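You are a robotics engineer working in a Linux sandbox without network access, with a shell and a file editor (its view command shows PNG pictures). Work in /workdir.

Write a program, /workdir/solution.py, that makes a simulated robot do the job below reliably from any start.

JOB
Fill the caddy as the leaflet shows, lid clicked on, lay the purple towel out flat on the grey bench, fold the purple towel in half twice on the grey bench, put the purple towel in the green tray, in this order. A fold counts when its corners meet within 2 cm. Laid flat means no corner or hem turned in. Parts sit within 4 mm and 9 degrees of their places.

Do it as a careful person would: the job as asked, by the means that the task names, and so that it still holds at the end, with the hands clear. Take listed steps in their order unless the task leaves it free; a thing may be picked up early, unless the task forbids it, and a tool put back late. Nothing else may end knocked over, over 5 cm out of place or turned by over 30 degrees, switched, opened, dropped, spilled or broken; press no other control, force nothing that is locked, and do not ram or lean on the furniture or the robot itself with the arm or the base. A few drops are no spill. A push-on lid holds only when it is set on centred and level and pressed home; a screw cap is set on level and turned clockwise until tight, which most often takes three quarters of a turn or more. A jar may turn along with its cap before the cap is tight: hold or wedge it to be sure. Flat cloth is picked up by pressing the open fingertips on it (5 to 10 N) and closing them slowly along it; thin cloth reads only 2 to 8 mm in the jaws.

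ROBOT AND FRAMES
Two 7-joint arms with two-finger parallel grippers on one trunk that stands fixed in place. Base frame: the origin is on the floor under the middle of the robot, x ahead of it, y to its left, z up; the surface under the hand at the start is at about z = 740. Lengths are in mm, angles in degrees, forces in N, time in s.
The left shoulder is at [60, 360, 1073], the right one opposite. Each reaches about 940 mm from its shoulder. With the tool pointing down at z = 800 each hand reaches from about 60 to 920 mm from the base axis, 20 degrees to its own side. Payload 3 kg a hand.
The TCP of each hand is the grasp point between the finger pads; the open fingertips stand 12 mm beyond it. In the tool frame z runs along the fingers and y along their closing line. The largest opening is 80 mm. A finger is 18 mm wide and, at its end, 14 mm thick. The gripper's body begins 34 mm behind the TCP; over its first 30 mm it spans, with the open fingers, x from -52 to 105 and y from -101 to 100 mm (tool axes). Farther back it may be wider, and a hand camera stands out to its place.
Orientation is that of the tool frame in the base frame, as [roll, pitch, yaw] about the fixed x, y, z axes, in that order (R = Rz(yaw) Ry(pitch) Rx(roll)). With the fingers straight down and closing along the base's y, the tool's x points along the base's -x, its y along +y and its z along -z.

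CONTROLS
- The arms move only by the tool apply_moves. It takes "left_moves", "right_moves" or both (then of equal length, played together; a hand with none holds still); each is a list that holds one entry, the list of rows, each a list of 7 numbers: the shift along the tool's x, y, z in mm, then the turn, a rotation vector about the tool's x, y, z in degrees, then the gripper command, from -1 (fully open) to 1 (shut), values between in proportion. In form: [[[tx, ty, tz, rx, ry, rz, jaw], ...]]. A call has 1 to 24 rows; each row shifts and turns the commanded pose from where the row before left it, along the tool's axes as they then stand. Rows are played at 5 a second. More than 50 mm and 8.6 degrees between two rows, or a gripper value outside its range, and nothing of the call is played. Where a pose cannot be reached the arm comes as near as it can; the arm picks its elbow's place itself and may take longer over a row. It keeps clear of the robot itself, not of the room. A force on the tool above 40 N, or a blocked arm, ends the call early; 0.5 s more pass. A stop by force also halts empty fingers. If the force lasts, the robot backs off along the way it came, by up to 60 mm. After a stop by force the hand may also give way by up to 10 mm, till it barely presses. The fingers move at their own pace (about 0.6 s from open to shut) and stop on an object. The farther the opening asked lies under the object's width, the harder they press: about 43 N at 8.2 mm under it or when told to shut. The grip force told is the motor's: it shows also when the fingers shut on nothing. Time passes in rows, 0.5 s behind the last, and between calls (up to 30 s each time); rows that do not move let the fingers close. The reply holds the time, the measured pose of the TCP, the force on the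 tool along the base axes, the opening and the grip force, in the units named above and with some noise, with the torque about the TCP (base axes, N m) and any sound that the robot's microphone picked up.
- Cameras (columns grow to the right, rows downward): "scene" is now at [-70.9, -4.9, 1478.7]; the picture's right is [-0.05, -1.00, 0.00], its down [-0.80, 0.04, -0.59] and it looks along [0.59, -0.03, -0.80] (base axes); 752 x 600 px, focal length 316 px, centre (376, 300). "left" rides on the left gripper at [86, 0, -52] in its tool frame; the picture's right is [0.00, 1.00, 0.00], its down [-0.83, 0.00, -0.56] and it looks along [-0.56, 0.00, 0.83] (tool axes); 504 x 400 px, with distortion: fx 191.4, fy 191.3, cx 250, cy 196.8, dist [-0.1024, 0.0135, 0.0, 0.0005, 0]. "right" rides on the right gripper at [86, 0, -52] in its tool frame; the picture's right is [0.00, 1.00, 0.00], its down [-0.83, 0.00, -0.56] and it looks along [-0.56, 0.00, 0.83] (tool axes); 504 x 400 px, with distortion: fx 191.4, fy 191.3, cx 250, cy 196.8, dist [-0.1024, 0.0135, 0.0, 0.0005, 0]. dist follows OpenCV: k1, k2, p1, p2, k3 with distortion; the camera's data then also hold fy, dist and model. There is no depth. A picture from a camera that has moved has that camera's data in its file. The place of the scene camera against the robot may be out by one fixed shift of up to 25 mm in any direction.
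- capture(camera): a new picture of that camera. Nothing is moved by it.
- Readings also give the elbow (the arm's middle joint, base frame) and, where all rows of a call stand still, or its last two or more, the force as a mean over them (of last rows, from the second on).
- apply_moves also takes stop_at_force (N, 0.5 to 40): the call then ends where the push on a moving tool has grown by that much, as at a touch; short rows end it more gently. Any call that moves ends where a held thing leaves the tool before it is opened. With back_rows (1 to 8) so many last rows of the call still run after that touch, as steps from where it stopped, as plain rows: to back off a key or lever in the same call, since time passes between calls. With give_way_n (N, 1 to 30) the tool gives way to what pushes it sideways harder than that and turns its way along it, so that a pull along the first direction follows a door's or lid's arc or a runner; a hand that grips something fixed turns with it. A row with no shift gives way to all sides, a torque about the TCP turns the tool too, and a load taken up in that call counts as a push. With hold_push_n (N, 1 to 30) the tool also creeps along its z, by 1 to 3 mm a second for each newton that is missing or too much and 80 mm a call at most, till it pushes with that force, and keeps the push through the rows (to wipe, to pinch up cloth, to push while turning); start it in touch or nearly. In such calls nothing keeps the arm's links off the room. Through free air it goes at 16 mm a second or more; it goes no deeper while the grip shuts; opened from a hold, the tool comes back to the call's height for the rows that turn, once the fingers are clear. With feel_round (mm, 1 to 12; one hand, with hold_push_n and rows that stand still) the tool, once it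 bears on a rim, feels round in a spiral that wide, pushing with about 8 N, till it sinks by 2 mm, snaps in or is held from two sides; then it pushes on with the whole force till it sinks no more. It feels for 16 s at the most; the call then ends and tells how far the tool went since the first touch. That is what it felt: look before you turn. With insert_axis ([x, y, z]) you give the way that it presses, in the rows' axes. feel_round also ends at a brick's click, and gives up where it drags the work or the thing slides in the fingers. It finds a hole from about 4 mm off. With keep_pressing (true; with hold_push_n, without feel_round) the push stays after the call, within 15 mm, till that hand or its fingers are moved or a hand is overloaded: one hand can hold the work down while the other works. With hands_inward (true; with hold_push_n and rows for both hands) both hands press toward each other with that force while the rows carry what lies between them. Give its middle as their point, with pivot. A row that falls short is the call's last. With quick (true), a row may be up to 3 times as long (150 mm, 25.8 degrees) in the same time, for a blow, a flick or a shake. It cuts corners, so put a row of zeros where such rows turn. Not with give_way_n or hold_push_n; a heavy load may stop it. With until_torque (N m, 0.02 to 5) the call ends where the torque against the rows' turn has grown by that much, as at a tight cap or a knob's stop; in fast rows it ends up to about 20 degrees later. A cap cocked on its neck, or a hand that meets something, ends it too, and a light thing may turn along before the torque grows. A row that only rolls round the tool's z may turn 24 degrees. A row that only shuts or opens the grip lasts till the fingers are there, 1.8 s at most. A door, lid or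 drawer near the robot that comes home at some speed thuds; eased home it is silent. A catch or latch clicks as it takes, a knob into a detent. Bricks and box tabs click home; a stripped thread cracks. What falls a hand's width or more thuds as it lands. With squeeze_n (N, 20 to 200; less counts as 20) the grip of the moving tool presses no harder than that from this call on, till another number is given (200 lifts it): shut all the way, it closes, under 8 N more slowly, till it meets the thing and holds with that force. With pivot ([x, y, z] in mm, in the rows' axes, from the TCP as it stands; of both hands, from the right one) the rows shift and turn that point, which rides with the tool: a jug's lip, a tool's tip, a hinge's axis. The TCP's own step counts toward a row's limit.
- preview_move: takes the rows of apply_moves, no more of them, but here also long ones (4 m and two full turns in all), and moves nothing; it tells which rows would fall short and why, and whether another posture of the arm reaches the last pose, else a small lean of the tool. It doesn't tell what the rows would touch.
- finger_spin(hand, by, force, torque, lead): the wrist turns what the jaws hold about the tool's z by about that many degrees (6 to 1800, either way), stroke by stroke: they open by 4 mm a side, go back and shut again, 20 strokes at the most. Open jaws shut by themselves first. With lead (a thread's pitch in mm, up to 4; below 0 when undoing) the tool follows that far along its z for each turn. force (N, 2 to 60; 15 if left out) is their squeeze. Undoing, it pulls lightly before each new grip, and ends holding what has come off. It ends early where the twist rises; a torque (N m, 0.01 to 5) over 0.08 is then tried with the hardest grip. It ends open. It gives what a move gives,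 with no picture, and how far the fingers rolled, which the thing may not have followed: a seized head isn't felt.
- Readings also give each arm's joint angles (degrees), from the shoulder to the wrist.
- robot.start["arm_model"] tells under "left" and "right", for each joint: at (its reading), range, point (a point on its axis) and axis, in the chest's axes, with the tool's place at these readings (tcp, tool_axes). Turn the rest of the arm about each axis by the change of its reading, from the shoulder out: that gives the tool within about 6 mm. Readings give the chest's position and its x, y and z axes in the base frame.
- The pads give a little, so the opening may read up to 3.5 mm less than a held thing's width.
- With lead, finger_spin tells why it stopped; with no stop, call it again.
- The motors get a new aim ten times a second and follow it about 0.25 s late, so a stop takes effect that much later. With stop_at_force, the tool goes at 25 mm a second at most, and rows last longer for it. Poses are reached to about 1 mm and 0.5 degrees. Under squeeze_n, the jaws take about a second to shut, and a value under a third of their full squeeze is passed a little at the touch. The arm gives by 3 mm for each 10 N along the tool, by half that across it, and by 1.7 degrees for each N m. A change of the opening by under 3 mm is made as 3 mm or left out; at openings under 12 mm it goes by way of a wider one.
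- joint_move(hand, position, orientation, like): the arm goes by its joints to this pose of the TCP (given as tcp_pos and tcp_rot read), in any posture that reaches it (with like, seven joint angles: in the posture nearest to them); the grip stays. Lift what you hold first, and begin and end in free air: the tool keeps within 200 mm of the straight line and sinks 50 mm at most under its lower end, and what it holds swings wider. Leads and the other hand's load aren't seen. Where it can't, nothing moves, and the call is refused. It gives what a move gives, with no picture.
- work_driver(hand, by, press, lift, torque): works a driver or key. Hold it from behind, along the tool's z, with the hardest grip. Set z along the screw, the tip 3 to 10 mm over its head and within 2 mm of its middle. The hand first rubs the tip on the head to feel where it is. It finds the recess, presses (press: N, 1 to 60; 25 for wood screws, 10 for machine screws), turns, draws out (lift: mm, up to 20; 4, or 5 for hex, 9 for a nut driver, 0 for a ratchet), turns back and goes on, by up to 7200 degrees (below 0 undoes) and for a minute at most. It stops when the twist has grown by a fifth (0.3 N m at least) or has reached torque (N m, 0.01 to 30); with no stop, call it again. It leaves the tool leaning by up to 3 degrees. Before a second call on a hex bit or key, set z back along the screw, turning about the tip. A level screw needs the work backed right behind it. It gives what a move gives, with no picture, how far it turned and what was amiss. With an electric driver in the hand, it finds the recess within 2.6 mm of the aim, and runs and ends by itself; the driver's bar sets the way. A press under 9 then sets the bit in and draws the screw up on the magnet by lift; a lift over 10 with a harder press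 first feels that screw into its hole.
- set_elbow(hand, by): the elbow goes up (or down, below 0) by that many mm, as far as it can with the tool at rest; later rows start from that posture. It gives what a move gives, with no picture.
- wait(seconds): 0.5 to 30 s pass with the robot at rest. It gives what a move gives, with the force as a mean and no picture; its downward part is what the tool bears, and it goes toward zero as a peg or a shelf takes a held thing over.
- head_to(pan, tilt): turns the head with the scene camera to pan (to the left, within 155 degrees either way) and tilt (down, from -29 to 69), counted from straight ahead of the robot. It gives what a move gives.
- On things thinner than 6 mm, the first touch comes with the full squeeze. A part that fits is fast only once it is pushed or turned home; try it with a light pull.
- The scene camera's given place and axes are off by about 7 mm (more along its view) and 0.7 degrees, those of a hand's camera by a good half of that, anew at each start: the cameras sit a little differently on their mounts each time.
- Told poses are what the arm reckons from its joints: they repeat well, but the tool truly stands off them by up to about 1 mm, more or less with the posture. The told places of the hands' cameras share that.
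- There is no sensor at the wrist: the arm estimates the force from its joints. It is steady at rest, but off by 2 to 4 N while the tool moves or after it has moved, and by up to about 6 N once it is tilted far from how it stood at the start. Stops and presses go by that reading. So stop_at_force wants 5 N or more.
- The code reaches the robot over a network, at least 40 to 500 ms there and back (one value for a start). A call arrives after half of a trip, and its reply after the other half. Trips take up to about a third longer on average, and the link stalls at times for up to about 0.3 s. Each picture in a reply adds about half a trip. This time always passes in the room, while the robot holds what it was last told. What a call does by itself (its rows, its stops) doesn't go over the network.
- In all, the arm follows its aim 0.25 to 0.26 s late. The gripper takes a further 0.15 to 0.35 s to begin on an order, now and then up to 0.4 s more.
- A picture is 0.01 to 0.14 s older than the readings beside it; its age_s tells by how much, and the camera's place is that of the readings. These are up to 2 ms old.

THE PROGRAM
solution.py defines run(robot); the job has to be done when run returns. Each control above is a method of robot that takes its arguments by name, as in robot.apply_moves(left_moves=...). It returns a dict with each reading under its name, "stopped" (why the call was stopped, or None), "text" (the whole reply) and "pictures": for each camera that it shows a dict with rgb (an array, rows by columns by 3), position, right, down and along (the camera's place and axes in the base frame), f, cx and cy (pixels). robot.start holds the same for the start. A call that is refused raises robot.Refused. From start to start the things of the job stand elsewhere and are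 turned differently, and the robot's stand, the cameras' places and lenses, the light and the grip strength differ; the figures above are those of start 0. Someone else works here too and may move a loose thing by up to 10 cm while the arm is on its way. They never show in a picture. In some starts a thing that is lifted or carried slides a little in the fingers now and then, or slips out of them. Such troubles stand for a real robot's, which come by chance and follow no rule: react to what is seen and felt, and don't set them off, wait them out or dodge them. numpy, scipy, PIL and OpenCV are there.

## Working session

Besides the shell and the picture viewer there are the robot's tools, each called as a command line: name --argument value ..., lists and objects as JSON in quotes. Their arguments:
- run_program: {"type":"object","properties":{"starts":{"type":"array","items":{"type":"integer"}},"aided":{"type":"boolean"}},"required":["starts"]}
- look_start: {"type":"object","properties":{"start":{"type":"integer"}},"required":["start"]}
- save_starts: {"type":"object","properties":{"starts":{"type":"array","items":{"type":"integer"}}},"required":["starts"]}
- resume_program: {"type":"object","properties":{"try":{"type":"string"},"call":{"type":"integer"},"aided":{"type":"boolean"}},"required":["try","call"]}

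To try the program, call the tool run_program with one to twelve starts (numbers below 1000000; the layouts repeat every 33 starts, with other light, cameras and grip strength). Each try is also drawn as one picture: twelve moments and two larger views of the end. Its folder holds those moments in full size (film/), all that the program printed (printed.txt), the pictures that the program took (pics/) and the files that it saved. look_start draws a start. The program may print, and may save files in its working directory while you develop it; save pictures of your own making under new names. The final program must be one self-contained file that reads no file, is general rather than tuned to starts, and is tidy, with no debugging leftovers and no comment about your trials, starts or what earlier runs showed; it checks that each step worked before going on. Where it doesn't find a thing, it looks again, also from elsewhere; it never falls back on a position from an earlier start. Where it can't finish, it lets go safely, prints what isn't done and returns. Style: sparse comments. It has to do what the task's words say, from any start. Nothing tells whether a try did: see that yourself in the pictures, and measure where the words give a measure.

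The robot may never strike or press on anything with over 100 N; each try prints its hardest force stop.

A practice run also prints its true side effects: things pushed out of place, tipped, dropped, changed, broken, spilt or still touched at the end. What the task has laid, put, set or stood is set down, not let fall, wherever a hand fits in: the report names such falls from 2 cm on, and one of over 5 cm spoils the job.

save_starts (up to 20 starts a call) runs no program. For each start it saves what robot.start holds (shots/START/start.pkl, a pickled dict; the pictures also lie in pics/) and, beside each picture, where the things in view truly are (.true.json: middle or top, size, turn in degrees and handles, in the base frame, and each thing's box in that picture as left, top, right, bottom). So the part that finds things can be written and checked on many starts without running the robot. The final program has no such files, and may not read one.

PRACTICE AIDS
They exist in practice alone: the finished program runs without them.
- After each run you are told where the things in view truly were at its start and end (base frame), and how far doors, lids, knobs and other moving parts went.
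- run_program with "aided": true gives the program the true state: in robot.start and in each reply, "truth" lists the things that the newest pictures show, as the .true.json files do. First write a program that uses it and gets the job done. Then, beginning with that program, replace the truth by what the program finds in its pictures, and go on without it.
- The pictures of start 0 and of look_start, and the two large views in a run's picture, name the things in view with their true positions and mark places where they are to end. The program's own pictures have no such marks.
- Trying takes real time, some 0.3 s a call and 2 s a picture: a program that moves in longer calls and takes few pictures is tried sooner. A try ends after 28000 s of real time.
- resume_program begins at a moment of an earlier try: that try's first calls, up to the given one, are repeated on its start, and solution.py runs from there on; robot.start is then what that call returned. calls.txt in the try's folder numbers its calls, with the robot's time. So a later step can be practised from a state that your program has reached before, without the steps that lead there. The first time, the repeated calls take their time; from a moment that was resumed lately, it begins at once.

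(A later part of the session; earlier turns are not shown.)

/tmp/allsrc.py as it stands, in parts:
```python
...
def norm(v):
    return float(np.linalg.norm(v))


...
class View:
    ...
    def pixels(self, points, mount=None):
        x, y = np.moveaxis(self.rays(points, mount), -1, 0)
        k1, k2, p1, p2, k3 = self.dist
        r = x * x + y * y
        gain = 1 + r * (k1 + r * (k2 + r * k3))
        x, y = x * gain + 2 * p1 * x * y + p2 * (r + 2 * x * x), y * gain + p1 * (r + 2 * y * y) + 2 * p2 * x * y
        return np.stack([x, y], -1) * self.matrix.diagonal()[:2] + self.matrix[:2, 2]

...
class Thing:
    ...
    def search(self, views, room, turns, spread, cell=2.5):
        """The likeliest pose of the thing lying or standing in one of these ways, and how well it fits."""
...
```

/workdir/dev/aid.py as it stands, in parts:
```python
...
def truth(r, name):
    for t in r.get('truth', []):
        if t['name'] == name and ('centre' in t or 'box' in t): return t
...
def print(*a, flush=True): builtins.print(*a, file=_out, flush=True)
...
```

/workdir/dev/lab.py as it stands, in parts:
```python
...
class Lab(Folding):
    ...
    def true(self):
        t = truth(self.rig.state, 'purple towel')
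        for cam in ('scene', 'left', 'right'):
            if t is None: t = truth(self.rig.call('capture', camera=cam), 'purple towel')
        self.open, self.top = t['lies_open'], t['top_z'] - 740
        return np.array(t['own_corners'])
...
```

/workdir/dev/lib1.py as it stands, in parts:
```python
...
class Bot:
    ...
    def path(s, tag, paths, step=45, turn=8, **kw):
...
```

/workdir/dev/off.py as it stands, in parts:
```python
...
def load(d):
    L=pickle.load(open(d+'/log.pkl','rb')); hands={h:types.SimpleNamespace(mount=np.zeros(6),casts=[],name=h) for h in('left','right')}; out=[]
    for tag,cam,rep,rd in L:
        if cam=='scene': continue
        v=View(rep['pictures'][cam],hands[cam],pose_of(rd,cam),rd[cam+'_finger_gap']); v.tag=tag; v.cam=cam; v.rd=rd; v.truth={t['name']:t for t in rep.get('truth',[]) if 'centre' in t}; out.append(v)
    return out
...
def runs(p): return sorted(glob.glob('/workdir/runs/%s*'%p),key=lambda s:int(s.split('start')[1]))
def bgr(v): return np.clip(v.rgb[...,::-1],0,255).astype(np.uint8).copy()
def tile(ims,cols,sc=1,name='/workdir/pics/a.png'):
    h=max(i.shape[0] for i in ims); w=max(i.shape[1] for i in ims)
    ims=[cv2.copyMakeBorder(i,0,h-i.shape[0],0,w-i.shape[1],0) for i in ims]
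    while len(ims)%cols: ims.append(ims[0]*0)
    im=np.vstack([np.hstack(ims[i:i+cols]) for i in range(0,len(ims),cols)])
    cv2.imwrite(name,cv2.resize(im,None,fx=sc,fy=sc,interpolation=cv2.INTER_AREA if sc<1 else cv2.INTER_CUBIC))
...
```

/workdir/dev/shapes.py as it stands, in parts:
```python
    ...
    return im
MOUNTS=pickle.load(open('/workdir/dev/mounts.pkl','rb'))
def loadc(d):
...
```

```bash
cd /workdir; python3 sum.py 054 | cut -c1-260
```

```text
== 054_start22 
  looks {'block': 5, 'stick': 4, 'pen': 3}
   #145 NOTE slid block 0.58/0.93 [-0.6 -0.6  1.3] [0.6 0.3 0.6]
   #271 END t=392 jar [0,-1,0] t0; lid [0,-1,0] t0; block [0,0,0] t90 y-1; bottle [0,-1,0] t0 y0; stick [1,3,0] t3; file [1,-1,0] t0 y0; brush [0,0,2] t0; pen [-1,0,0] t0
   #297 [339,280] y1 b6 a1.00 | FLAT 1.0 7.0
   #317 [175,291] y-1 b14 a0.52 | STRIP right [3,-14] left [-10,-14] z[4,7] w[168,168] ledges[0,0] side[10,10] 0.52 15.0
   #334 [339,279] y3 b9 a1.00 | FLAT 1.0 7.0
   #354 [170,290] y1 b13 a0.50 | STRIP right [-3,-15] left [7,-13] z[7,8] w[168,160] ledges[0,0] side[0,10] 0.5 24.0
   #366 [173,151] y0 b10 a0.26 | PACK B[-2,-15] C[-2,-14] D[1,-2] z[3,8,16,21] spread 15 0.27 27.0
   #381 [171,150] y7 b12 a0.26 | PACK B[0,-16] C[2,-17] D[1,-6] z[7,12,21,26] spread 17 0.26 38.0
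   gaps ['[4.8, 4.8]', '[4.4, 5.0]', '[4.8, 4.4]', '[4.8, 4.6]', '[5.2]', '[12.0]'] 
== 054_start24 
  looks {'block': 3}
   #67 block pick_up apply     REFUSED joint_move it found no way there; nothing moved
   #141 stick carry apply     REFUSED joint_move it found no way there; nothing moved
   #220 NOTE slid pen 0.49/0.73 [-3.7  0.  -0.2] [-5.2 -0.3 -1.9]
   #255 NOTE lower_in pen put_in False tries 7 [ 1.5  2.1 28.3]
   #313 NOTE lower_in pen put_in True tries 14 [-4.3  0.5  5.1]
   #324 END t=407 jar [0,1,0] t0; lid [0,1,0] t0; block [-1,1,0] t0 y0; bottle [0,1,0] t0 y0; stick [-1,2,0] t3; file [2,-1,0] t2 y-1; brush [-1,0,2] t0; pen [3,2,0] t5
   #352 [338,279] y1 b5 a1.00 | FLAT 1.0 7.0
   #372 [171,296] y3 b19 a0.51 | STRIP right [10,-24] left [-18,-25] z[3,3] w[162,170] ledges[0,0] side[18,12] 0.52 21.0
   #384 [173,152] y5 b13 a0.27 | PACK B[8,-25] C[-5,-14] D[15,-9] z[3,3,19,21] spread 26 0.28 42.0
   #400 [181,150] y-5 b19 a0.26 | PACK B[8,-19] C[-8,-10] D[11,-2] z[20,24,39,41] spread 21 0.27 56.0
   gaps ['[4.6, 4.8]', '[4.4, 4.8]', '[6.4]', '[8.2]'] 
== 054_start5 
  looks {'block': 3, 'brush': 3}
   #91 block carry apply     REFUSED joint_move it found no way there; nothing moved
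   #92 block carry apply     REFUSED joint_move it found no way there; nothing moved
   #93 block carry apply     REFUSED joint_move it found no way there; nothing moved
   #94 block carry apply     REFUSED joint_move it found no way there; nothing moved
   #121 NOTE slid bottle 0.12/0.49 [-0.6  0.8 -1.3] [-0.9  0.2 -0.1]
   #174 NOTE slid file 0.67/0.82 [-2.5  0.1  1.1] [-0.   0.6 -0.3]
   #180 NOTE lower_in file put_in True tries 2 [-2.5 -0.3 -1.8]
   #226 NOTE slid pen 0.44/0.66 [-6.3  0.1 -1.7] [-0.  -0.3 -0.4]
   #253 NOTE lower_in pen put_in False tries 7 [-1.9 -0.4 27.8]
   #254 NOTE slid pen 0.49/0.79 [ 0.8 -0.9 -0.9] [ 6.5 -0.5  1.2]
   #319 NOTE lower_in pen put_in False tries 14 [-0.3  1.4 27.7]
   #345 NOTE lower_in pen put_in True tries 5 [-1.  -0.3 -0.7]
   #356 END t=511 jar [1,0,0] t0; lid [1,0,0] t0; block [0,0,0] t0 y1; bottle [0,0,0] t0 y0; stick [-1,-2,0] t3; file [-1,0,0] t2 y0; brush [1,0,2] t0; pen [0,1,0] t0
   #384 [340,280] y-1 b6 a1.00 | FLAT 1.0 8.0
   #404 [175,295] y1 b18 a0.52 | STRIP right [-8,-17] left [-16,-19] z[3,3] w[168,169] ledges[0,0] side[14,14] 0.53 20.0
   #476 FAIL spread shake_out pinch Slip() [30.3, 0.0]
   #476 FAIL spread shake_out Slip() [30.3, 0.0]
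   #476 FAIL spread Slip() [30.3, 0.0]
   #492 spread shake_out pinch apply  ! stopped in row 2 (right hand): the held thing left the tool
   #492 FAIL spread shake_out pinch Slip() [45.2, 0.0]
   #492 FAIL spread shake_out Slip() [45.2, 0.0]
   #492 FAIL spread Slip() [45.2, 0.0]
   #493 recover apply  ! stopped in row 1 (right hand): the held thing left the tool
   #506 spread shake_out pinch apply  ! stopped in row 4 (right hand): the force on the tool passed its limit at 43 N (the readings are from after the stop)
   #508 spread shake_out pinch apply  ! stopped in row 2 (right hand): the held thing left the tool
   #508 FAIL spread shake_out pinch Slip() [45.2, 0.0]
   #508 FAIL spread shake_out Slip() [45.2, 0.0]
   #508 FAIL spread Slip() [45.2, 0.0]
   #520 spread shake_out pinch apply  ! stopped in row 4 (right hand): the force on the tool passed its limit at 40 N (the readings are from after the stop)
   #550 FAIL spread shake_out pinch Slip() [0.0, 45.6]
   #550 FAIL spread shake_out Slip() [0.0, 45.6]
   #550 FAIL spread Slip() [0.0, 45.6]
   #580 FAIL spread Slip() [39.4, 40.5]
   #606 [190,309] y3 b75 a0.41 | STRIP right [-65,284] left [125,181] z[7,32] w[169,116] ledges[0,0] side[0,0] 0.42 44.0
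   #608 Not done: folding the towel and putting it away: the towel could not be laid flat and folded
   gaps ['[4.8, 4.8]', '[4.1, 4.4]', '[3.7]', '[5.1]', '[4.1]', '[7.1]', '[7.5]', '[3.1]', '[5.1]', '[4.1]', '[4.8, 5.4]', '[3.7, 4.8]'] 
```

```bash
cd /workdir; python3 sum.py 054_start5 v | sed -n '/#384/,$p' | cut -c1-200 | head -40; grep -n "slid" dev/hooks.py; ls runs/054_start5/pics | tail -50 | tr '\n' ' '; grep -E '^#(40[4-9]|41[0-9]|42[0-2]) ' -A1 runs/054_start5/out.txt | grep -v '^--' | sed -E 's/q\[[^]]*\] e-?[0-9]+//g' | cut -c1-230
```

```text
   #384 [340,280] y-1 b6 a1.00 | FLAT 1.0 8.0
   #404 [175,295] y1 b18 a0.52 | STRIP right [-8,-17] left [-16,-19] z[3,3] w[168,169] ledges[0,0] side[14,14] 0.53 20.0
   #417 [364,156] y26 b52 a0.44 0.45 37.0
   #430 [373,173] y21 b96 a0.43 0.43 32.0
   #443 [349,132] y29 b64 a0.35 0.35 51.0
   #456 [351,138] y34 b40 a0.43 0.42 44.0
   #469 [371,173] y16 b88 a0.47 0.45 40.0
   #476 FAIL spread shake_out pinch Slip() [30.3, 0.0]
   #476 FAIL spread shake_out Slip() [30.3, 0.0]
   #476 FAIL spread Slip() [30.3, 0.0]
   #485 [381,168] y17 b84 a0.47 0.47 32.0
   #492 spread shake_out pinch apply  ! stopped in row 2 (right hand): the held thing left the tool
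   #492 FAIL spread shake_out pinch Slip() [45.2, 0.0]
   #492 FAIL spread shake_out Slip() [45.2, 0.0]
   #492 FAIL spread Slip() [45.2, 0.0]
   #493 recover apply  ! stopped in row 1 (right hand): the held thing left the tool
   #501 [383,169] y18 b85 a0.47 0.46 33.0
   #506 spread shake_out pinch apply  ! stopped in row 4 (right hand): the force on the tool passed its limit at 43 N (the readings are from after the stop)
   #508 spread shake_out pinch apply  ! stopped in row 2 (right hand): the held thing left the tool
   #508 FAIL spread shake_out pinch Slip() [45.2, 0.0]
   #508 FAIL spread shake_out Slip() [45.2, 0.0]
   #508 FAIL spread Slip() [45.2, 0.0]
   #515 [378,169] y19 b83 a0.48 0.47 34.0
   #520 spread shake_out pinch apply  ! stopped in row 4 (right hand): the force on the tool passed its limit at 40 N (the readings are from after the stop)
   #528 [316,133] y23 b52 a0.34 0.35 46.0
   #543 [325,142] y-14 b61 a0.36 0.36 38.0
   #550 FAIL spread shake_out pinch Slip() [0.0, 45.6]
   #550 FAIL spread shake_out Slip() [0.0, 45.6]
   #550 FAIL spread Slip() [0.0, 45.6]
   #557 [329,141] y-12 b56 a0.36 0.37 37.0
   #570 [328,149] y-21 b48 a0.38 0.37 36.0
   #580 FAIL spread Slip() [39.4, 40.5]
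   #589 [331,147] y-23 b47 a0.39 0.38 37.0
   #606 [190,309] y3 b75 a0.41 | STRIP right [-65,284] left [125,181] z[7,32] w[169,116] ledges[0,0] side[0,0] 0.42 44.0
   #608 Not done: folding the towel and putting it away: the towel could not be laid flat and folded
   gaps ['[4.8, 4.8]', '[4.1, 4.4]', '[3.7]', '[5.1]', '[4.1]', '[7.1]', '[7.5]', '[3.1]', '[5.1]', '[4.1]', '[4.8, 5.4]', '[3.7, 4.8]'] 
47:        t = last_truth(NAMES[p.name]); print('>> NOTE slid', p.name, '%.2f/%.2f' % tuple(FITS[-2:]), r(p.middle) - held(p.middle), t and v.tool.inv()(t['centre']) - held(p.middle))
497_right.json 497_right.png 501_right.json 501_right.png 511_right.json 511_right.png 515_right.json 515_right.png 525_right.json 525_right.png 529_right.json 529_right.png 541_right.json 541_right.png 546_right.json 546_right.png 558_right.json 558_right.png 562_right.json 562_right.png 573_right.json 573_right.png 577_right.json 577_right.png 586_right.json 586_right.png 593_left.json 593_left.png 602_right.json 602_right.png 606_left.json 606_left.png 617_right.json 617_right.png 621_left.json 621_left.png 630_right.json 630_right.png 636_left.json 636_left.png 637_right.json 637_right.png 650_right.json 650_right.png 655_left.json 655_left.png 656_right.json 656_right.png 668_right.json 668_right.png #405 spread shake_out pinch apply  t=617.9  | l p[428.9, 340.0, 1041.5] f[1, 0, 3] gap 30.3 gf 0  real 1683
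     live [[319,179,743],[321,-101,743],[313,-118,743],[303,160,743]] 760.0
#406 spread shake_out pinch apply  t=619.0  | r p[470.6, 33.1, 921.6] f[1, -1, 1] gap 39.4 gf 0  real 1686
     live [[319,179,743],[321,-101,743],[313,-118,743],[303,160,743]] 760.0
#407 spread shake_out pinch apply  t=621.4  | r p[331.5, -98.3, 838.9] f[-2, 0, 1] gap 39.4 gf 0  real 1691
     live [[319,179,743],[321,-101,743],[313,-118,743],[303,160,743]] 760.0
#409 spread shake_out pinch apply  t=623.4  | r p[331.3, -98.3, 759.8] f[-2, -2, 3] gap 39.4 gf 0  real 1697
     live [[318,178,743],[322,-100,743],[313,-118,743],[303,160,743]] 760.0
#410 spread shake_out pinch apply {'hold_push_n': 7.5} t=629.5  | r p[331.8, -97.9, 758.7] f[0, 0, 6] gap 4.1 gf 25  real 1733
     live [[312,167,743],[326,-95,742],[328,-100,742],[297,149,743]] 762.0
#411 spread shake_out pinch apply  t=630.9  | r p[330.9, -98.8, 787.4] f[1, 0, 2] gap 3.7 gf 24  real 1740
     live [[310,165,743],[313,-108,744],[328,-100,769],[295,145,743]] 777.0
#412 spread shake_out apply  t=636.4  | r p[572.4, 41.1, 1092.1] f[0, -2, 2] gap 3.1 gf 24  real 1767
     live [[567,61,743],[571,113,785],[573,39,1060],[620,-22,846]] 1082.0
#413 spread shake_out apply  t=640.8  | r p[322.1, -81.6, 763.6] f[0, -1, 5] gap 3.1 gf 24  real 1789
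     live [[566,62,743],[541,90,764],[327,-84,741],[461,-74,750]] 777.0
#414 spread shake_out apply  t=644.1  | r p[320.6, -82.8, 832.1] f[1, -1, 2] gap 44.5 gf 0  real 1802
     live [[566,62,743],[541,90,764],[311,-111,747],[460,-75,750]] 777.0
#415 see_towel apply  t=645.5  | l p[428.9, 340.0, 1041.5] f[-2, 0, 2] gap 30.3 gf 0  real 1804
     live [[566,62,743],[541,90,764],[311,-111,747],[460,-75,750]] 777.0
#416 see_towel apply  t=648.3  | r p[516.8, 32.6, 1002.0] f[0, -1, 0] gap 44.5 gf 0  real 1811
     live [[566,62,743],[541,90,764],[311,-111,747],[460,-75,750]] 777.0
#418 spread shake_out pinch apply  t=650.0  | l p[428.9, 340.2, 1041.5] f[0, 0, 3] gap 30.3 gf 0  real 1815
     live [[566,62,743],[541,90,764],[311,-111,747],[460,-75,750]] 777.0
#419 spread shake_out pinch apply  t=651.2  | r p[516.7, 32.6, 1002.0] f[0, -1, 0] gap 40.5 gf 0  real 1817
     live [[566,62,743],[541,90,764],[311,-111,747],[460,-75,750]] 777.0
#420 spread shake_out pinch apply  t=654.4  | r p[298.1, -59.1, 839.5] f[0, 0, 1] gap 40.5 gf 0  real 1823
     live [[566,62,743],[541,90,764],[311,-111,747],[460,-75,750]] 777.0
#422 spread shake_out pinch apply  t=657.2  | r p[297.8, -58.8, 759.5] f[0, 0, 5] gap 39.4 gf 0  real 1835
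     live [[566,62,743],[540,88,762],[316,-111,767],[458,-76,750]] 778.0
```

```bash
cd /workdir; ls dev; for d in runs/04[0-9]* runs/05[0-2]*; do echo -n "${d#runs/}: "; grep -hE '>> SEE.*(STRIP|PACK)' $d/out.txt | sed -E 's/.*STRIP right (\S+) left (\S+).*/S\1\2/; s/.*PACK (B\S+) (C\S+) (D\S+).*spread ([0-9]+).*/\1\2\3=\4/' | uniq | tr '\n' ' ' | cut -c1-330; echo; done
```

```text
60_filling_v1.txt
70_towel_v1.txt
70_towel_v2.txt
aid.py
an1.py
b1.py
b2.py
b3.py
b4.py
b5.py
c0.py
c1.py
cal1.py
cam.py
col.py
col2.py
e1.py
e2.py
e3.py
e4.py
f1.py
f2.py
felt.py
g1.py
guard.py
h1.py
hooks.py
k1.py
k2.py
kin.py
l1.py
lab.py
last.py
lib0.py
lib1.py
lv.py
m1.py
m2.py
m3.py
m4.py
mock.py
mont.py
mounts.pkl
names.py
o1.py
o2.py
o3.py
o4.py
o5.py
off.py
ov.py
ov1.py
ov2.py
p1.py
p2.py
pin1.py
pk.py
pv.py
q1.py
q2.py
s1.py
sh2.py
shapes.py
show.py
sim.py
sl.py
sl2.py
t1.py
t2.py
t3.py
t4.py
t5.py
th.py
tw.py
tw2.py
v1.py
v2.py
v3.py
v4.py
v5.py
v6.py
v7.py
v8.py
vars.py
w1.py
w2.py
w3.py
w4.py
wr.py
x1.py
x2.py
x3.py
x4.py
x5.py
xc.py
040_start1: 
040_start10: 
040_start5: 
041_start1: 
041_start10: 
041_start13: 
041_start5: 
042_start1: 
042_start10: 
042_start13: 
042_start17: 
042_start24: 
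042_start5: 
043_start1: S[12,-7][3,-10] B[11,-7]C[4,-20]D[0,-4]=20 B[13,-5]C[6,-18]D[-3,0]=21 

043_start10: S[13,-10][5,-13] B[13,-10]C[7,-27]D[5,-11]=28 B[11,-8]C[4,-26]D[1,-11]=26 

043_start2: S[9,-6][4,-8] B[9,-7]C[5,-40]D[-2,-27]=40 B[11,-5]C[6,-42]D[-3,-29]=43 

043_start5: S[6,-8][3,-7] B[5,-8]C[3,-41]D[-2,-26]=41 B[5,-6]C[3,-42]D[-3,-26]=42 

044_start13: 
044_start22: S[29,-10][9,-11] B[28,-11]C[21,-12]D[10,4]=30 B[28,-9]C[20,-12]D[5,4]=29 

044_start24: S[10,-7][-4,-11] B[11,-8]C[0,-11]D[-1,4]=17 B[11,-7]C[0,-10]D[-4,6]=19 

044_start31: S[4,-6][1,-5] B[3,-7]C[1,-11]D[-5,8]=20 B[4,-5]C[1,-13]D[-5,5]=19 

044_start32: S[12,-10][-1,-12] B[11,-10]C[12,-17]D[7,1]=21 B[11,-6]C[13,-15]D[2,4]=21 

044_start9: S[13,-15][1,-13] B[13,-14]C[5,0]D[3,10]=26 B[13,-14]C[1,3]D[0,16]=33 B[13,-14]C[2,3]D[-1,17]=34 B[13,-15]C[1,3]D[0,17]=34 

045_start13: S[26,-6][23,-2] B[25,-3]C[26,-10]D[1,16]=36 B[25,0]C[26,-5]D[-18,41]=64 

045_start15: S[28,-1][29,-3] B[27,1]C[40,-24]D[7,19]=53 B[24,16]C[32,-9]D[-6,34]=57 

045_start5: S[25,-9][13,-10] B[25,-11]C[34,-26]D[21,-11]=43 B[24,-7]C[35,-22]D[17,-6]=41 

046_start34: S[10,-7][4,-11] B[10,-7]C[6,-15]D[3,2]=17 B[10,-4]C[6,-16]D[0,2]=19 

046_start43: S[-8,-2][-8,-2] B[-8,-1]C[3,-10]D[16,10]=26 B[-8,0]C[1,-10]D[7,19]=30 

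046_start50: S[-12,-4][-15,-4] B[-13,-2]C[-4,-29]D[22,5]=42 B[-11,-2]C[-2,-27]D[14,6]=37 

046_start52: S[-10,10][10,7] B[-9,11]C[0,-11]D[-2,20]=31 B[-10,10]C[-2,-8]D[-13,24]=34 

046_start53: S[-10,-3][-12,-1] B[-11,-2]C[-2,-2]D[6,18]=26 B[-11,-2]C[-3,-2]D[5,20]=27 B[-11,-2]C[-5,-5]D[-5,34]=40 

046_start55: S[-13,5][6,4] B[-14,5]C[-1,-10]D[-11,23]=34 B[-12,4]C[0,-11]D[-14,23]=37 

047_start67: S[-11,-4][-13,-2] S[-12,-4][-56,170] S[-13,-6][-73,174] S[-15,-8][-70,179] 

047_start76: S[-13,-3][-14,-2] S[-12,-5][-56,170] S[-14,-5][-71,179] S[-15,-3][-18,-2] S[-13,-3][-57,171] S[-13,-7][-66,177] S[-14,-10][-64,174] S[-16,-11][-82,180] 

048_start100: S[13,-9][4,-10] S[13,-17][-9,-18] S[8,-3][7,-9] S[5,-5][4,-9] S[-6,1][-8,-3] 

048_start109: S[-7,2][-6,2] S[-5,5][11,6] S[-10,9][10,7] S[-16,10][-15,157] S[-6,1][-4,-1] 

049_start133: S[1,-12][-17,-11] S[2,-2][10,-5] S[11,-6][11,-10] B[10,-7]C[18,-11]D[8,4]=21 B[10,-9]C[19,-12]D[7,5]=22 B[11,-7]C[20,-10]D[6,9]=24 B[10,-8]C[19,-12]D[6,10]=25 B[12,-7]C[21,-10]D[0,23]=39 B[12,-8]C[21,-10]D[-1,24]=41 B[12,-7]C[21,-10]D[-2,24]=41 

049_start142: S[8,-7][7,-8] B[7,-7]C[5,-18]D[-1,-5]=19 B[8,-7]C[6,-19]D[-1,-2]=20 B[8,-6]C[7,-19]D[-1,0]=21 B[8,-7]C[7,-18]D[-2,2]=22 B[8,-7]C[7,-18]D[-2,6]=26 B[8,-7]C[6,-15]D[-3,9]=26 B[8,-7]C[7,-15]D[-1,13]=29 

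049_start149: S[9,-7][10,-6] B[10,-7]C[7,-11]D[-4,6]=20 B[9,-7]C[7,-12]D[-5,8]=23 B[9,-7]C[7,-11]D[-6,9]=24 B[9,-8]C[7,-12]D[-6,10]=26 B[9,-7]C[7,-10]D[-6,12]=26 B[9,-6]C[8,-10]D[-6,14]=28 B[9,-7]C[7,-10]D[-6,15]=28 

050_start22: S[4,-2][13,-1] B[5,-2]C[9,-9]D[-6,12]=26 B[5,-1]C[8,-8]D[-10,17]=30 

050_start24: S[9,-7][14,-5] B[9,-7]C[19,-23]D[11,-5]=30 B[6,-3]C[16,-17]D[2,0]=24 

050_start5: S[7,-4][11,-4] B[6,-4]C[16,-32]D[9,-4]=36 B[5,-3]C[13,-27]D[2,-3]=30 

051_start34: S[10,-16][-13,-13] S[10,-16][-12,-14] B[10,-16]C[10,-23]D[24,-9]=26 B[9,-17]C[8,-23]D[19,-14]=25 

051_start43: S[6,-14][-11,-10] B[6,-15]C[-4,-16]D[3,-1]=17 B[5,-8]C[-2,-15]D[2,1]=16 

051_start50: S[9,-7][11,-8] S[10,-7][11,-8] B[9,-7]C[8,-13]D[-4,2]=19 B[8,-1]C[7,-14]D[-6,3]=21 

052_start34: 
052_start43: 
```

```bash
cd /workdir; grep -lE "left the tool" runs/*/out.txt runs/*/printed.txt 2>/dev/null | tr '\n' ' '; echo; grep -hB2 "left the tool" runs/04[3-9]*/out.txt runs/05*/out.txt | grep '^#' | sed -E 's/q\[[^]]*\] e-?[0-9]+//g' | cut -c1-170; echo; grep -hE '>> FAIL' runs/04[3-9]*/out.txt runs/05[0-2]*/out.txt | grep -E 'pinch|fold_a|draw' | sort | uniq -c | sort -rn | head -40; python3 - <<'E'
import json,glob
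f=sorted(glob.glob('/workdir/shots/*/pics/*.true.json'))[0]
d=json.load(open(f)); d=d if isinstance(d,list) else d.get('things',d)
for t in d:
    if 'towel' in t['name']: print(t)
E
```

```text
runs/012_start145/out.txt runs/012_start178/out.txt runs/014_start211/out.txt runs/014_start79/out.txt runs/017_start12/out.txt runs/020_start211/out.txt runs/033_start211/out.txt runs/035_start11/out.txt runs/035_start3/out.txt runs/035_start6/out.txt runs/036_start10/out.txt runs/036_start19/out.txt runs/036_start2/out.txt runs/036_start20/out.txt runs/036_start22/out.txt runs/036_start24/out.txt runs/036_start31/out.txt runs/036_start32/out.txt runs/036_start5/out.txt runs/044_start22/out.txt runs/044_start24/out.txt runs/044_start31/out.txt runs/044_start9/out.txt runs/045_start13/out.txt runs/045_start5/out.txt runs/047_start67/out.txt runs/047_start76/out.txt runs/048_start100/out.txt runs/048_start109/out.txt runs/052_start34/out.txt runs/053_start43/out.txt runs/054_start5/out.txt runs/010_start13/printed.txt 
#307 block pick_up apply  t=439.3 STOP | r p[263.9, -420.3, 771.2] f[-1, -2, 2] gap 60.8 gf 0  real 841
#319 block pick_up apply  t=458.4 STOP | r p[262.0, -420.5, 770.8] f[0, -3, 4] gap 60.0 gf 6  real 867
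#393 fold_across pinch apply {'hold_push_n': 7.5} t=598.5 STOP | l p[410.1, 58.4, 756.8] f[-2, -1, 3] gap 6.8 gf 6  | r p[412.2, -175.9, 757.0] f[0, 0, 4] gap 6.8 gf 2  r
#323 block pick_up apply  t=423.4 STOP | r p[327.2, -477.9, 769.9] f[2, 0, 2] gap 55.2 gf 10  real 831
#199 bottle put_in apply  t=372.9 STOP | r p[498.7, -254.6, 843.4] f[0, -1, 0] gap 0.0 gf 24  real 581
#26 jar put_in apply  t=48.9 STOP | r p[527.2, -279.6, 814.2] f[-2, 0, 1] gap 0.0 gf 0  real 84
#281 fold_across pinch apply {'hold_push_n': 7.5} t=411.2 STOP | l p[410.2, 142.8, 757.0] f[1, 2, 4] gap 6.0 gf 4  | r p[406.2, -89.0, 756.9] f[-3, -2, 3] gap 6.6 gf 3  r
#322 block pick_up apply  t=494.3 STOP | r p[412.9, -204.5, 776.3] f[-1, -2, 5] gap 17.0 gf 19  real 1066
#67 spread pinch apply {'hold_push_n': 7.5} t=145.0 STOP | l p[368.7, 152.8, 759.4] f[-1, -1, 5] gap 17.3 gf 3  | r p[369.8, -85.0, 758.9] f[0, 2, 4] gap 16.9 gf 0  real 
#102 spread pinch apply {'hold_push_n': 7.5} t=241.9 STOP | l p[281.9, 144.9, 756.4] f[-1, 0, 3] gap 9.4 gf 0  | r p[266.4, -78.9, 759.4] f[-1, 2, 3] gap 9.7 gf 4  real 5
#86 spread pinch apply {'hold_push_n': 7.5} t=185.1 STOP | l p[357.5, 155.6, 761.6] f[1, 0, 7] gap 9.1 gf 10  | r p[361.9, -82.5, 761.4] f[0, 2, 6] gap 7.4 gf 22  real 40
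#160 spread pinch apply {'hold_push_n': 4.5} t=341.8 STOP | l p[365.9, 155.9, 760.2] f[0, 0, 3] gap 14.1 gf 1  | r p[371.8, -80.5, 759.9] f[0, 1, 2] gap 14.1 gf 0  real 8
#47 x pinch apply  t=95.8 STOP | l p[429.4, 154.8, 784.4] f[2, 0, -2] gap 0.0 gf 20  | r p[434.8, -78.8, 784.0] f[1, 0, 0] gap 7.2 gf 20  real 223
#120 x pinch apply  t=258.2 STOP | l p[430.4, 155.7, 781.6] f[1, 1, -1] gap 0.0 gf 20  | r p[435.8, -79.2, 782.4] f[0, 0, 0] gap 2.8 gf 26  real 614
#173 spread pinch apply {'hold_push_n': 4.5} t=375.4 STOP | l p[374.1, 154.4, 759.6] f[1, 0, 2] gap 13.5 gf 1  | r p[368.8, -81.1, 760.1] f[0, 1, 3] gap 14.0 gf 1  real 8
#258 x pinch apply {'hold_push_n': 7.5} t=578.1 STOP | l p[440.9, 144.0, 756.6] f[2, -2, 3] gap 10.0 gf 2  | r p[424.6, -85.5, 756.8] f[-1, 1, 4] gap 9.8 gf 2  real 1292
#46 spread pinch apply {'hold_push_n': 7.5} t=93.9 STOP | l p[319.4, 123.5, 756.4] f[0, 0, 3] gap 6.8 gf 3  | r p[385.0, -90.3, 756.1] f[-1, 0, 2] gap 7.2 gf 1  real 175
#115 spread shake_out pinch apply  t=241.4 STOP | r p[340.1, 95.2, 788.5] f[1, -1, 1] gap 0.0 gf 0  real 681
#492 spread shake_out pinch apply  t=828.7 STOP | r p[296.1, -135.4, 788.2] f[1, -1, 1] gap 0.0 gf 19  real 2411
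#493 recover apply  t=829.6 STOP | l p[428.7, 339.8, 1072.4] f[0, 0, 1] gap 45.2 gf 0  real 2416
#508 spread shake_out pinch apply  t=860.5 STOP | r p[288.4, -142.1, 789.2] f[0, -1, 1] gap 0.0 gf 0  real 2510

      1 >> FAIL x pinch Slip() [45.2, 44.5]
      1 >> FAIL x pinch Slip() [45.0, 44.5]
      1 >> FAIL x pinch Slip() [44.6, 44.6]
      1 >> FAIL x pinch Slip() [44.5, 45.2]
      1 >> FAIL x pinch Slip() [0.0, 7.2]
      1 >> FAIL x pinch Slip() [0.0, 2.8]
      1 >> FAIL spread pinch Slip() [2.7, 4.2]
      1 >> FAIL draw_in pinch Slip() [4.4, 44.7]
      1 >> FAIL draw_in pinch Slip() [4.2, 44.7]
      1 >> FAIL draw_in pinch Slip() [4.2, 34.6]
      1 >> FAIL draw_in pinch Slip() [4.1, 34.8]
      1 >> FAIL draw_in Slip() [4.4, 44.7]
      1 >> FAIL draw_in Slip() [4.2, 44.7]
      1 >> FAIL draw_in Slip() [4.2, 34.6]
      1 >> FAIL draw_in Slip() [4.1, 34.8]
{'name': 'purple towel', 'centre': [444.0, -51.0, 754.0], 'corners': [[326.0, 45.0, 743.0], [391.0, -208.0, 750.0], [557.0, -128.0, 746.0], [489.0, 53.0, 757.0]], 'top_z': 782.0, 'own_corners': [[460.0, -40.0, 743.0], [557.0, -128.0, 746.0], [391.0, -208.0, 750.0], [326.0, 45.0, 743.0]], 'lies_open': 0.46, 'box': [129, -21, 285, 60]}
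```

```bash
cd /workdir; ls runs/054_start22/pics | grep png | tail -12 | tr '\n' ' '; ls runs/054_start24/pics | grep png | tail -8 | tr '\n' ' '; cat dev/pk.py; cat dev/off.py | head -40
```

```text
361_right.png 367_left.png 368_right.png 380_right.png 387_left.png 388_right.png 401_right.png 405_right.png 414_right.png 417_left.png 421_left.png 430_left.png 405_left.png 406_right.png 419_right.png 423_right.png 432_right.png 435_left.png 439_left.png 449_left.png from off import *
ims=[]
for d in sum((runs(p) for p in sys.argv[1].split(',')),[]):
    V=[v for v in load(d) if 'purple towel' in v.truth and v.truth['purple towel']['lies_open']<.35 and 'see_towel' in v.tag and v.cam=='right']
    if not V: continue
    v=V[0]; c=np.array(v.truth['purple towel']['own_corners'],float)[[1,2,3,0]]
    S=4; g=np.stack(np.meshgrid(np.arange(170,-50,-1/S*1.5),np.arange(200,-30,-1/S*1.5)),-1)[...,::-1]+c[0,:2]
    g=np.stack(np.meshgrid(np.arange(70,-50,-1/3),np.arange(70,-40,-1/3)),-1)[...,::-1]+c[0,:2]
    im=v.sample(v.rgb,v.pixels(np.dstack([g,np.full(g.shape[:2],755.)])))
    im=np.clip(im[...,::-1]*1.5,0,255).astype(np.uint8).copy()
    for n,p in zip('ABCD',c):
        q=v.on_level(v.pixels(p[None]),755)[0]-c[0,:2]; u=(int((50-q[1]+20)*3),int((70-q[0])*3))
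        cv2.circle(im,u,2,(0,255,0),-1); cv2.putText(im,n,(u[0]+3,u[1]+12),0,.4,(0,255,0),1)
    cv2.putText(im,d[14:],(2,14),0,.5,(0,255,255),1); ims.append(im)
tile(ims,3)
"""offline helpers"""
import glob,pickle,types,sys
src=''.join(open(f).read() for f in sorted(glob.glob('/workdir/src/*.py')))
open('/tmp/allsrc.py','w').write(src); sys.path.insert(0,'/tmp')
from allsrc import *
def pose_of(rd,h): return Pose(rd[h+'_tcp_pos'],Rotation.from_euler('xyz',rd[h+'_tcp_rot'],degrees=True).as_matrix())
def load(d):
    L=pickle.load(open(d+'/log.pkl','rb')); hands={h:types.SimpleNamespace(mount=np.zeros(6),casts=[],name=h) for h in('left','right')}; out=[]
    for tag,cam,rep,rd in L:
        if cam=='scene': continue
        v=View(rep['pictures'][cam],hands[cam],pose_of(rd,cam),rd[cam+'_finger_gap']); v.tag=tag; v.cam=cam; v.rd=rd; v.truth={t['name']:t for t in rep.get('truth',[]) if 'centre' in t}; out.append(v)
    return out
def start_views(s):
    st=pickle.load(open('/workdir/shots/%d/start.pkl'%s,'rb'))
    return [View(st['pictures'][h],types.SimpleNamespace(mount=np.zeros(6),casts=[],name=h),pose_of(st,h),80) for h in('left','right')]
TRUTH=pickle.load(open('/workdir/truth.pkl','rb'))
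def runs(p): return sorted(glob.glob('/workdir/runs/%s*'%p),key=lambda s:int(s.split('start')[1]))
def bgr(v): return np.clip(v.rgb[...,::-1],0,255).astype(np.uint8).copy()
def tile(ims,cols,sc=1,name='/workdir/pics/a.png'):
    h=max(i.shape[0] for i in ims); w=max(i.shape[1] for i in ims)
    ims=[cv2.copyMakeBorder(i,0,h-i.shape[0],0,w-i.shape[1],0) for i in ims]
    while len(ims)%cols: ims.append(ims[0]*0)
    im=np.vstack([np.hstack(ims[i:i+cols]) for i in range(0,len(ims),cols)])
    cv2.imwrite(name,cv2.resize(im,None,fx=sc,fy=sc,interpolation=cv2.INTER_AREA if sc<1 else cv2.INTER_CUBIC))
np.set_printoptions(precision=1,suppress=True,linewidth=200)
```

```bash
cd /workdir/dev; cat > /tmp/v.py <<'E'
import sys; sys.path.insert(0,'/workdir/dev')
from off import *
ims=[]
for d in runs('054'):
    for v in load(d):
        t=v.truth.get('purple towel')
        if t and 'see_towel' in v.tag and t['lies_open']<.56 and len(ims)<6 and ('start5' not in d):
            c=np.array(t['own_corners'],float)[[1,2,3,0]]
            ctr=np.array(t['centre'])
            im=np.clip(bgr(v)*1.3,0,255).astype(np.uint8); p=v.pixels(ctr[None])[0].astype(int)
            x0,y0=max(0,p[0]-130),max(0,p[1]-95); im=cv2.resize(im[y0:y0+190,x0:x0+260],None,fx=2.4,fy=2.4,interpolation=cv2.INTER_CUBIC)
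            for n,q in zip('ABCD',v.pixels(c)):
                u=((q-[x0,y0]+.5)*2.4).astype(int); cv2.circle(im,tuple(u),2,(0,255,0),-1); cv2.putText(im,n,(u[0]+3,u[1]+12),0,.4,(0,255,0),1)
            ims.append(im)
tile(ims,2)
E
python3 /tmp/v.py
```

```text
(no output)
```

View /workdir/pics/a.png

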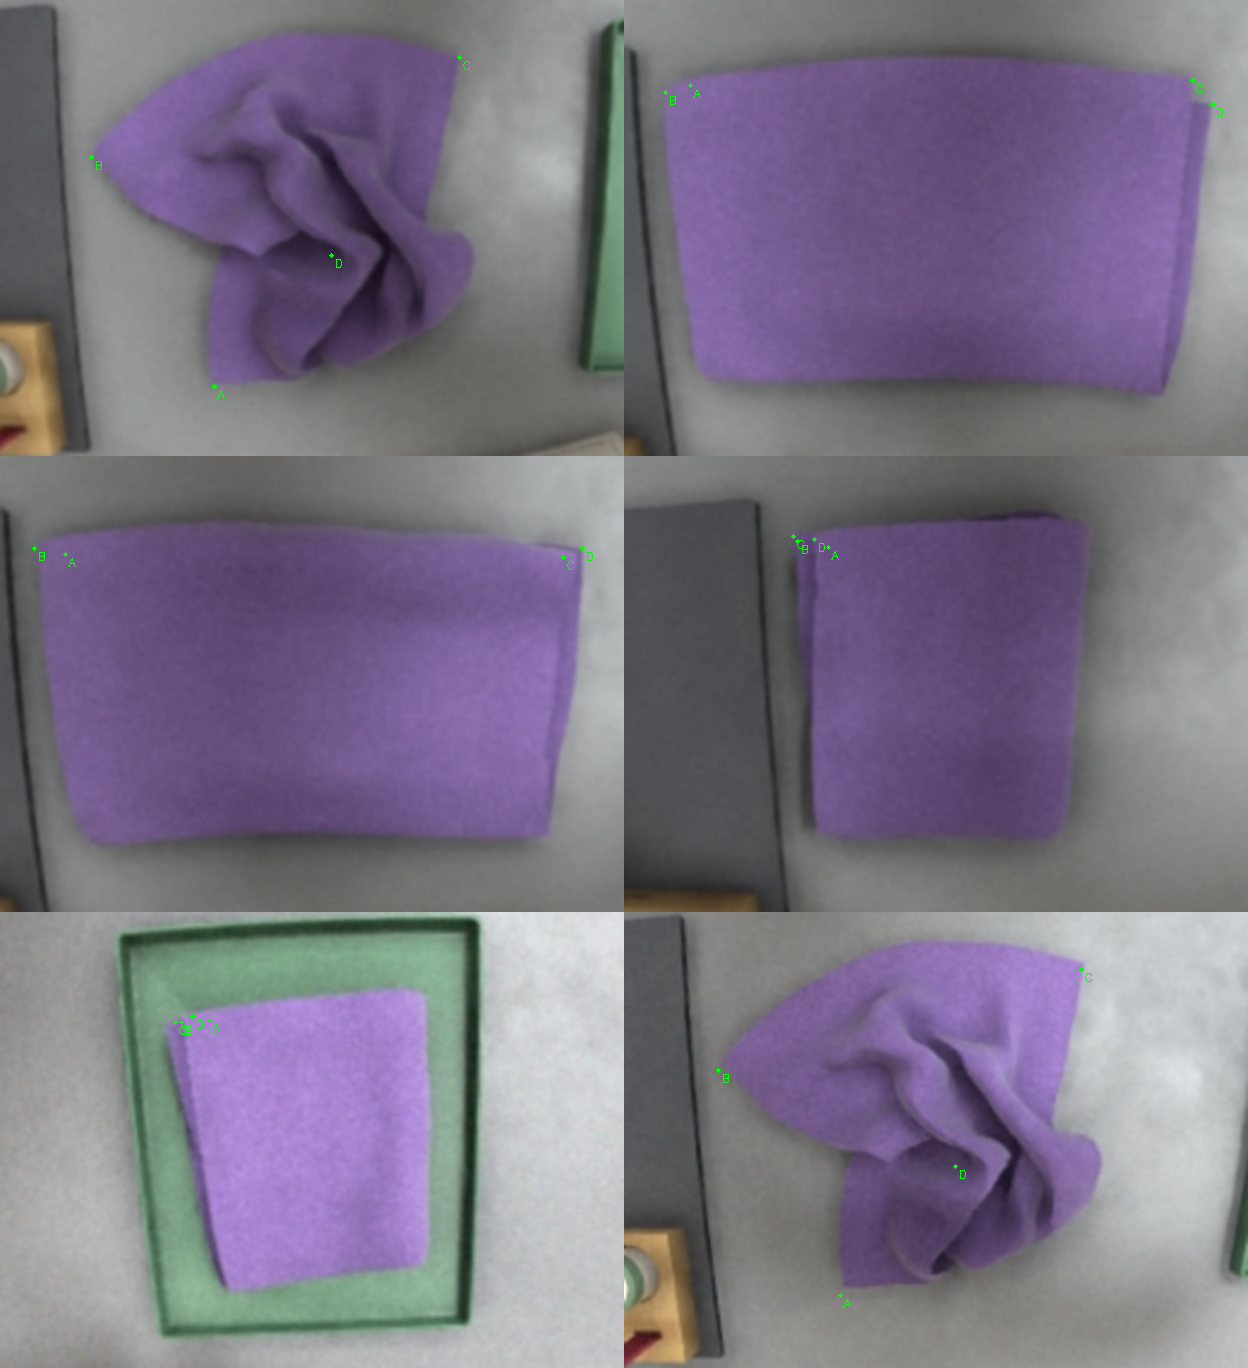

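```bash
cd /workdir/dev; cat > st.py <<'E'
import glob,re,sys,numpy as np
rows=[]
for d in sorted(glob.glob('/workdir/runs/0[4-9]*')):
    if int(d.split('/')[-1][:3])<int(sys.argv[1]): continue
    try: L=open(d+'/out.txt').read().split('\n')
    except: continue
    flat=None; pin=None; before=None
    for i,l in enumerate(L):
        if l.startswith('     live'):
            last=np.array(eval(l.split()[1]),float)
        if l.startswith('>> SEE'):
            flat=last if 'FLAT' in l and ' 1.0 ' in l+' ' or '0.99 ' in l.split('near')[-1] else None
            m=re.search(r'STRIP right (\S+) left (\S+)',l)
            if m and pin is not None:
                R,Lf=eval(m[1]),eval(m[2]); print(d.split('/')[-1],'e R %.1f L %.1f'%(pin[0][0],pin[1][0]),'in R %.0f L %.0f'%(pin[0][1],pin[1][1]),'gap',gaps,'->',R,Lf)
            pin=None
        if 'hold_push_n' in l and l.startswith('#') and flat is not None and '| l p' in l and '| r p' in l and 'spread' not in l:
            P={h:np.array(eval(p)) for h,p in re.findall(r'\| (\w) p(\[[^]]*\])',l)}; c=flat[:,:2]
            # near corners / far corners
            o=np.argsort(c[:,0]); n,f=c[o[:2]],c[o[2:]]; n=n[np.argsort(n[:,1])]; f=f[np.argsort(f[:,1])]
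            pin=[]
            for k,h in enumerate('rl'):
                a=(f[k]-n[k])/np.linalg.norm(f[k]-n[k]); m=(f[k]+n[k])/2; v=P[h][:2]-m
                pin.append((v@a,abs(a[0]*v[1]-a[1]*v[0])))
        if l.startswith('GAPS'): gaps=l.split('pinch ')[-1]
E
python3 st.py 43
```

```text
043_start1 e R -7.2 L -10.3 in R 25 L 18 gap [4.3, 4.3] -> [12, -7] [3, -10]
043_start10 e R -5.5 L -6.8 in R 21 L 21 gap [4.5, 4.5] -> [13, -10] [5, -13]
043_start2 e R -8.1 L -9.4 in R 21 L 22 gap [4.5, 4.2] -> [9, -6] [4, -8]
043_start5 e R -7.8 L -9.3 in R 19 L 23 gap [4.8, 4.4] -> [6, -8] [3, -7]
044_start22 e R -11.7 L -9.2 in R 19 L 23 gap [4.8, 4.4] -> [29, -10] [9, -11]
044_start24 e R -10.1 L -11.8 in R 22 L 21 gap [4.8, 4.8] -> [10, -7] [-4, -11]
044_start31 e R -8.8 L -9.4 in R 19 L 22 gap [4.3, 4.1] -> [4, -6] [1, -5]
044_start32 e R -9.5 L -10.6 in R 24 L 20 gap [4.4, 4.4] -> [12, -10] [-1, -12]
044_start9 e R -10.2 L -9.6 in R 21 L 20 gap [4.2, 4.4] -> [13, -15] [1, -13]
045_start13 e R -11.2 L -13.7 in R 24 L 20 gap [4.2, 4.3] -> [26, -6] [23, -2]
045_start15 e R -11.6 L -13.1 in R 21 L 22 gap [3.9, 3.9] -> [28, -1] [29, -3]
045_start5 e R -12.7 L -13.1 in R 22 L 22 gap [4.8, 4.8] -> [25, -9] [13, -10]
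046_start34 e R -5.7 L -7.4 in R 21 L 21 gap [4.0, 4.4] -> [10, -7] [4, -11]
046_start43 e R -3.5 L -5.3 in R 21 L 22 gap [4.2, 4.2] -> [-8, -2] [-8, -2]
046_start50 e R -0.4 L -2.4 in R 22 L 20 gap [4.2, 4.0] -> [-12, -4] [-15, -4]
046_start52 e R -3.7 L -10.8 in R 23 L 20 gap [5.0, 4.3] -> [-10, 10] [10, 7]
046_start53 e R -0.3 L -5.6 in R 18 L 23 gap [4.1, 4.1] -> [-10, -3] [-12, -1]
046_start55 e R -0.0 L -9.5 in R 25 L 17 gap [3.8, 4.0] -> [-13, 5] [6, 4]
047_start67 e R 0.4 L -1.2 in R 22 L 22 gap [4.3, 4.0] -> [-11, -4] [-13, -2]
047_start76 e R -0.1 L -1.5 in R 27 L 20 gap [4.2, 4.2] -> [-13, -3] [-14, -2]
047_start76 e R -0.4 L -0.6 in R 23 L 23 gap [4.3, 4.5] -> [-15, -3] [-18, -2]
048_start100 e R -9.0 L -11.2 in R 23 L 21 gap [4.2, 4.2] -> [13, -9] [4, -10]
048_start100 e R -5.0 L -5.7 in R 24 L 18 gap [4.2, 4.6] -> [13, -17] [-9, -18]
048_start100 e R -7.3 L -8.5 in R 22 L 19 gap [4.2, 4.6] -> [8, -3] [7, -9]
048_start100 e R -3.6 L -4.8 in R 24 L 20 gap [4.2, 4.6] -> [-6, 1] [-8, -3]
048_start109 e R -3.2 L -4.9 in R 18 L 23 gap [8.5, 4.5] -> [-7, 2] [-6, 2]
048_start109 e R -6.7 L -8.9 in R 19 L 22 gap [13.0, 4.5] -> [-5, 5] [11, 6]
048_start109 e R -2.1 L -6.0 in R 21 L 22 gap [13.0, 4.2] -> [-10, 9] [10, 7]
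048_start109 e R -11.6 L -10.4 in R 22 L 21 gap [4.2, 5.5] -> [-6, 1] [-4, -1]
049_start133 e R -7.5 L -5.1 in R 22 L 21 gap [4.0, 4.0] -> [1, -12] [-17, -11]
049_start133 e R -8.8 L -9.0 in R 21 L 23 gap [4.0, 5.2] -> [2, -2] [10, -5]
049_start133 e R -9.5 L -9.6 in R 23 L 22 gap [4.0, 4.4] -> [11, -6] [11, -10]
049_start142 e R -6.9 L -8.9 in R 23 L 20 gap [4.1, 4.4] -> [8, -7] [7, -8]
049_start149 e R -8.5 L -9.2 in R 22 L 22 gap [4.5, 4.0] -> [9, -7] [10, -6]
050_start22 e R -10.3 L -8.3 in R 20 L 22 gap [4.4, 4.2] -> [4, -2] [13, -1]
050_start24 e R -8.2 L -8.4 in R 24 L 19 gap [5.0, 4.4] -> [9, -7] [14, -5]
050_start5 e R -8.4 L -10.1 in R 21 L 22 gap [4.8, 4.8] -> [7, -4] [11, -4]
051_start34 e R -8.2 L -0.5 in R 21 L 20 gap [4.0, 4.0] -> [10, -16] [-13, -13]
051_start43 e R -8.2 L -1.7 in R 20 L 21 gap [4.2, 4.2] -> [6, -14] [-11, -10]
051_start50 e R -6.1 L -7.0 in R 21 L 20 gap [4.0, 4.2] -> [9, -7] [11, -8]
053_start34 e R -7.6 L -6.9 in R 22 L 20 gap [4.2, 4.2] -> [3, -13] [0, -15]
053_start34 e R -8.3 L -8.7 in R 22 L 21 gap [4.4, 4.4] -> [15, -28] [8, -29]
053_start43 e R -7.9 L -8.2 in R 18 L 22 gap [4.5, 4.2] -> [22, -25] [7, -27]
054_start22 e R -10.6 L -8.9 in R 22 L 20 gap [4.4, 5.0] -> [3, -14] [-10, -14]
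054_start22 e R -10.1 L -7.5 in R 22 L 20 gap [4.8, 4.6] -> [-3, -15] [7, -13]
054_start24 e R -9.4 L -9.8 in R 21 L 20 gap [4.4, 4.8] -> [10, -24] [-18, -25]
054_start5 e R -9.1 L -9.0 in R 20 L 23 gap [4.1, 4.4] -> [-8, -17] [-16, -19]
```

```bash
cd /workdir/dev; grep -n -A22 'def fold_across' 70_towel_v1.txt | cut -c1-190; grep -ln 'scoop' *.py; for f in t2 t3 t4 t5 v1 v2 v3 v4 v5 v6 v7 v8 w1 w2 w3 w4 x1 x2 x3 x4; do echo "$f: $(grep -E '^def ' $f.py | cut -d'(' -f1 | cut -c5- | tr '\n' ' ')"; done; cat /workdir/runs/053_start34/calls.txt | sed -n 36,42p
```

```text
226:    def fold_across(self, towel):
227-        """Hangs the towel by its near corners, lays one half down and brings the held hem back over it."""
228-        corners = towel.near_corners()
229-        if corners is None:
230-            raise Slip
231-        self.take_corners(corners)
232-        x = self.near + 45
233-        for _ in range(3):
234-            way = self.drape(x, 1, 210)
235-            self.by_corners(way[:1], 25)
236-            self.by_corners(way[1:], 20)
237-            corners = self.lower_corners(x + 12)
238-            if corners is not None:
239-                break
240-        else:
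241-            corners = np.array([[x + 12, self.middle]] * 2)
242-        hem, aside = corners.mean(0) - [0, self.middle]
243-        # The upper half is set off to the right, for it will lie on the inside of the second fold.
244-        shifts = aside - np.array([15.0, 11.0])
245-        self.by_corners([(hem + 160, BENCH + 132), (hem + 100, BENCH + 100)], 20, 12, 0.8 * shifts)
246-        self.by_corners([(hem + 50, BENCH + 50)], 20, 25, shifts)
247-        self.let_go(self.hands, 60)
248-
x2.py
t2: run 
t3: run 
t4: run 
t5: run 
v1: 
v2: 
v3: build 
v4: side 
v5: 
v6: mkroom 
v7: 
v8: 
w1: 
w2: 
w3: 
w4: 
x1: fold_across run 
x2: pack run 
x3: now strip_s pack_s drag run 
x4: run 
36 69.4 s apply_moves
37 72.8 s apply_moves
38 72.9 s capture
39 74.2 s apply_moves
40 75.3 s apply_moves
41 77.9 s joint_move
42 78.6 s apply_moves
```

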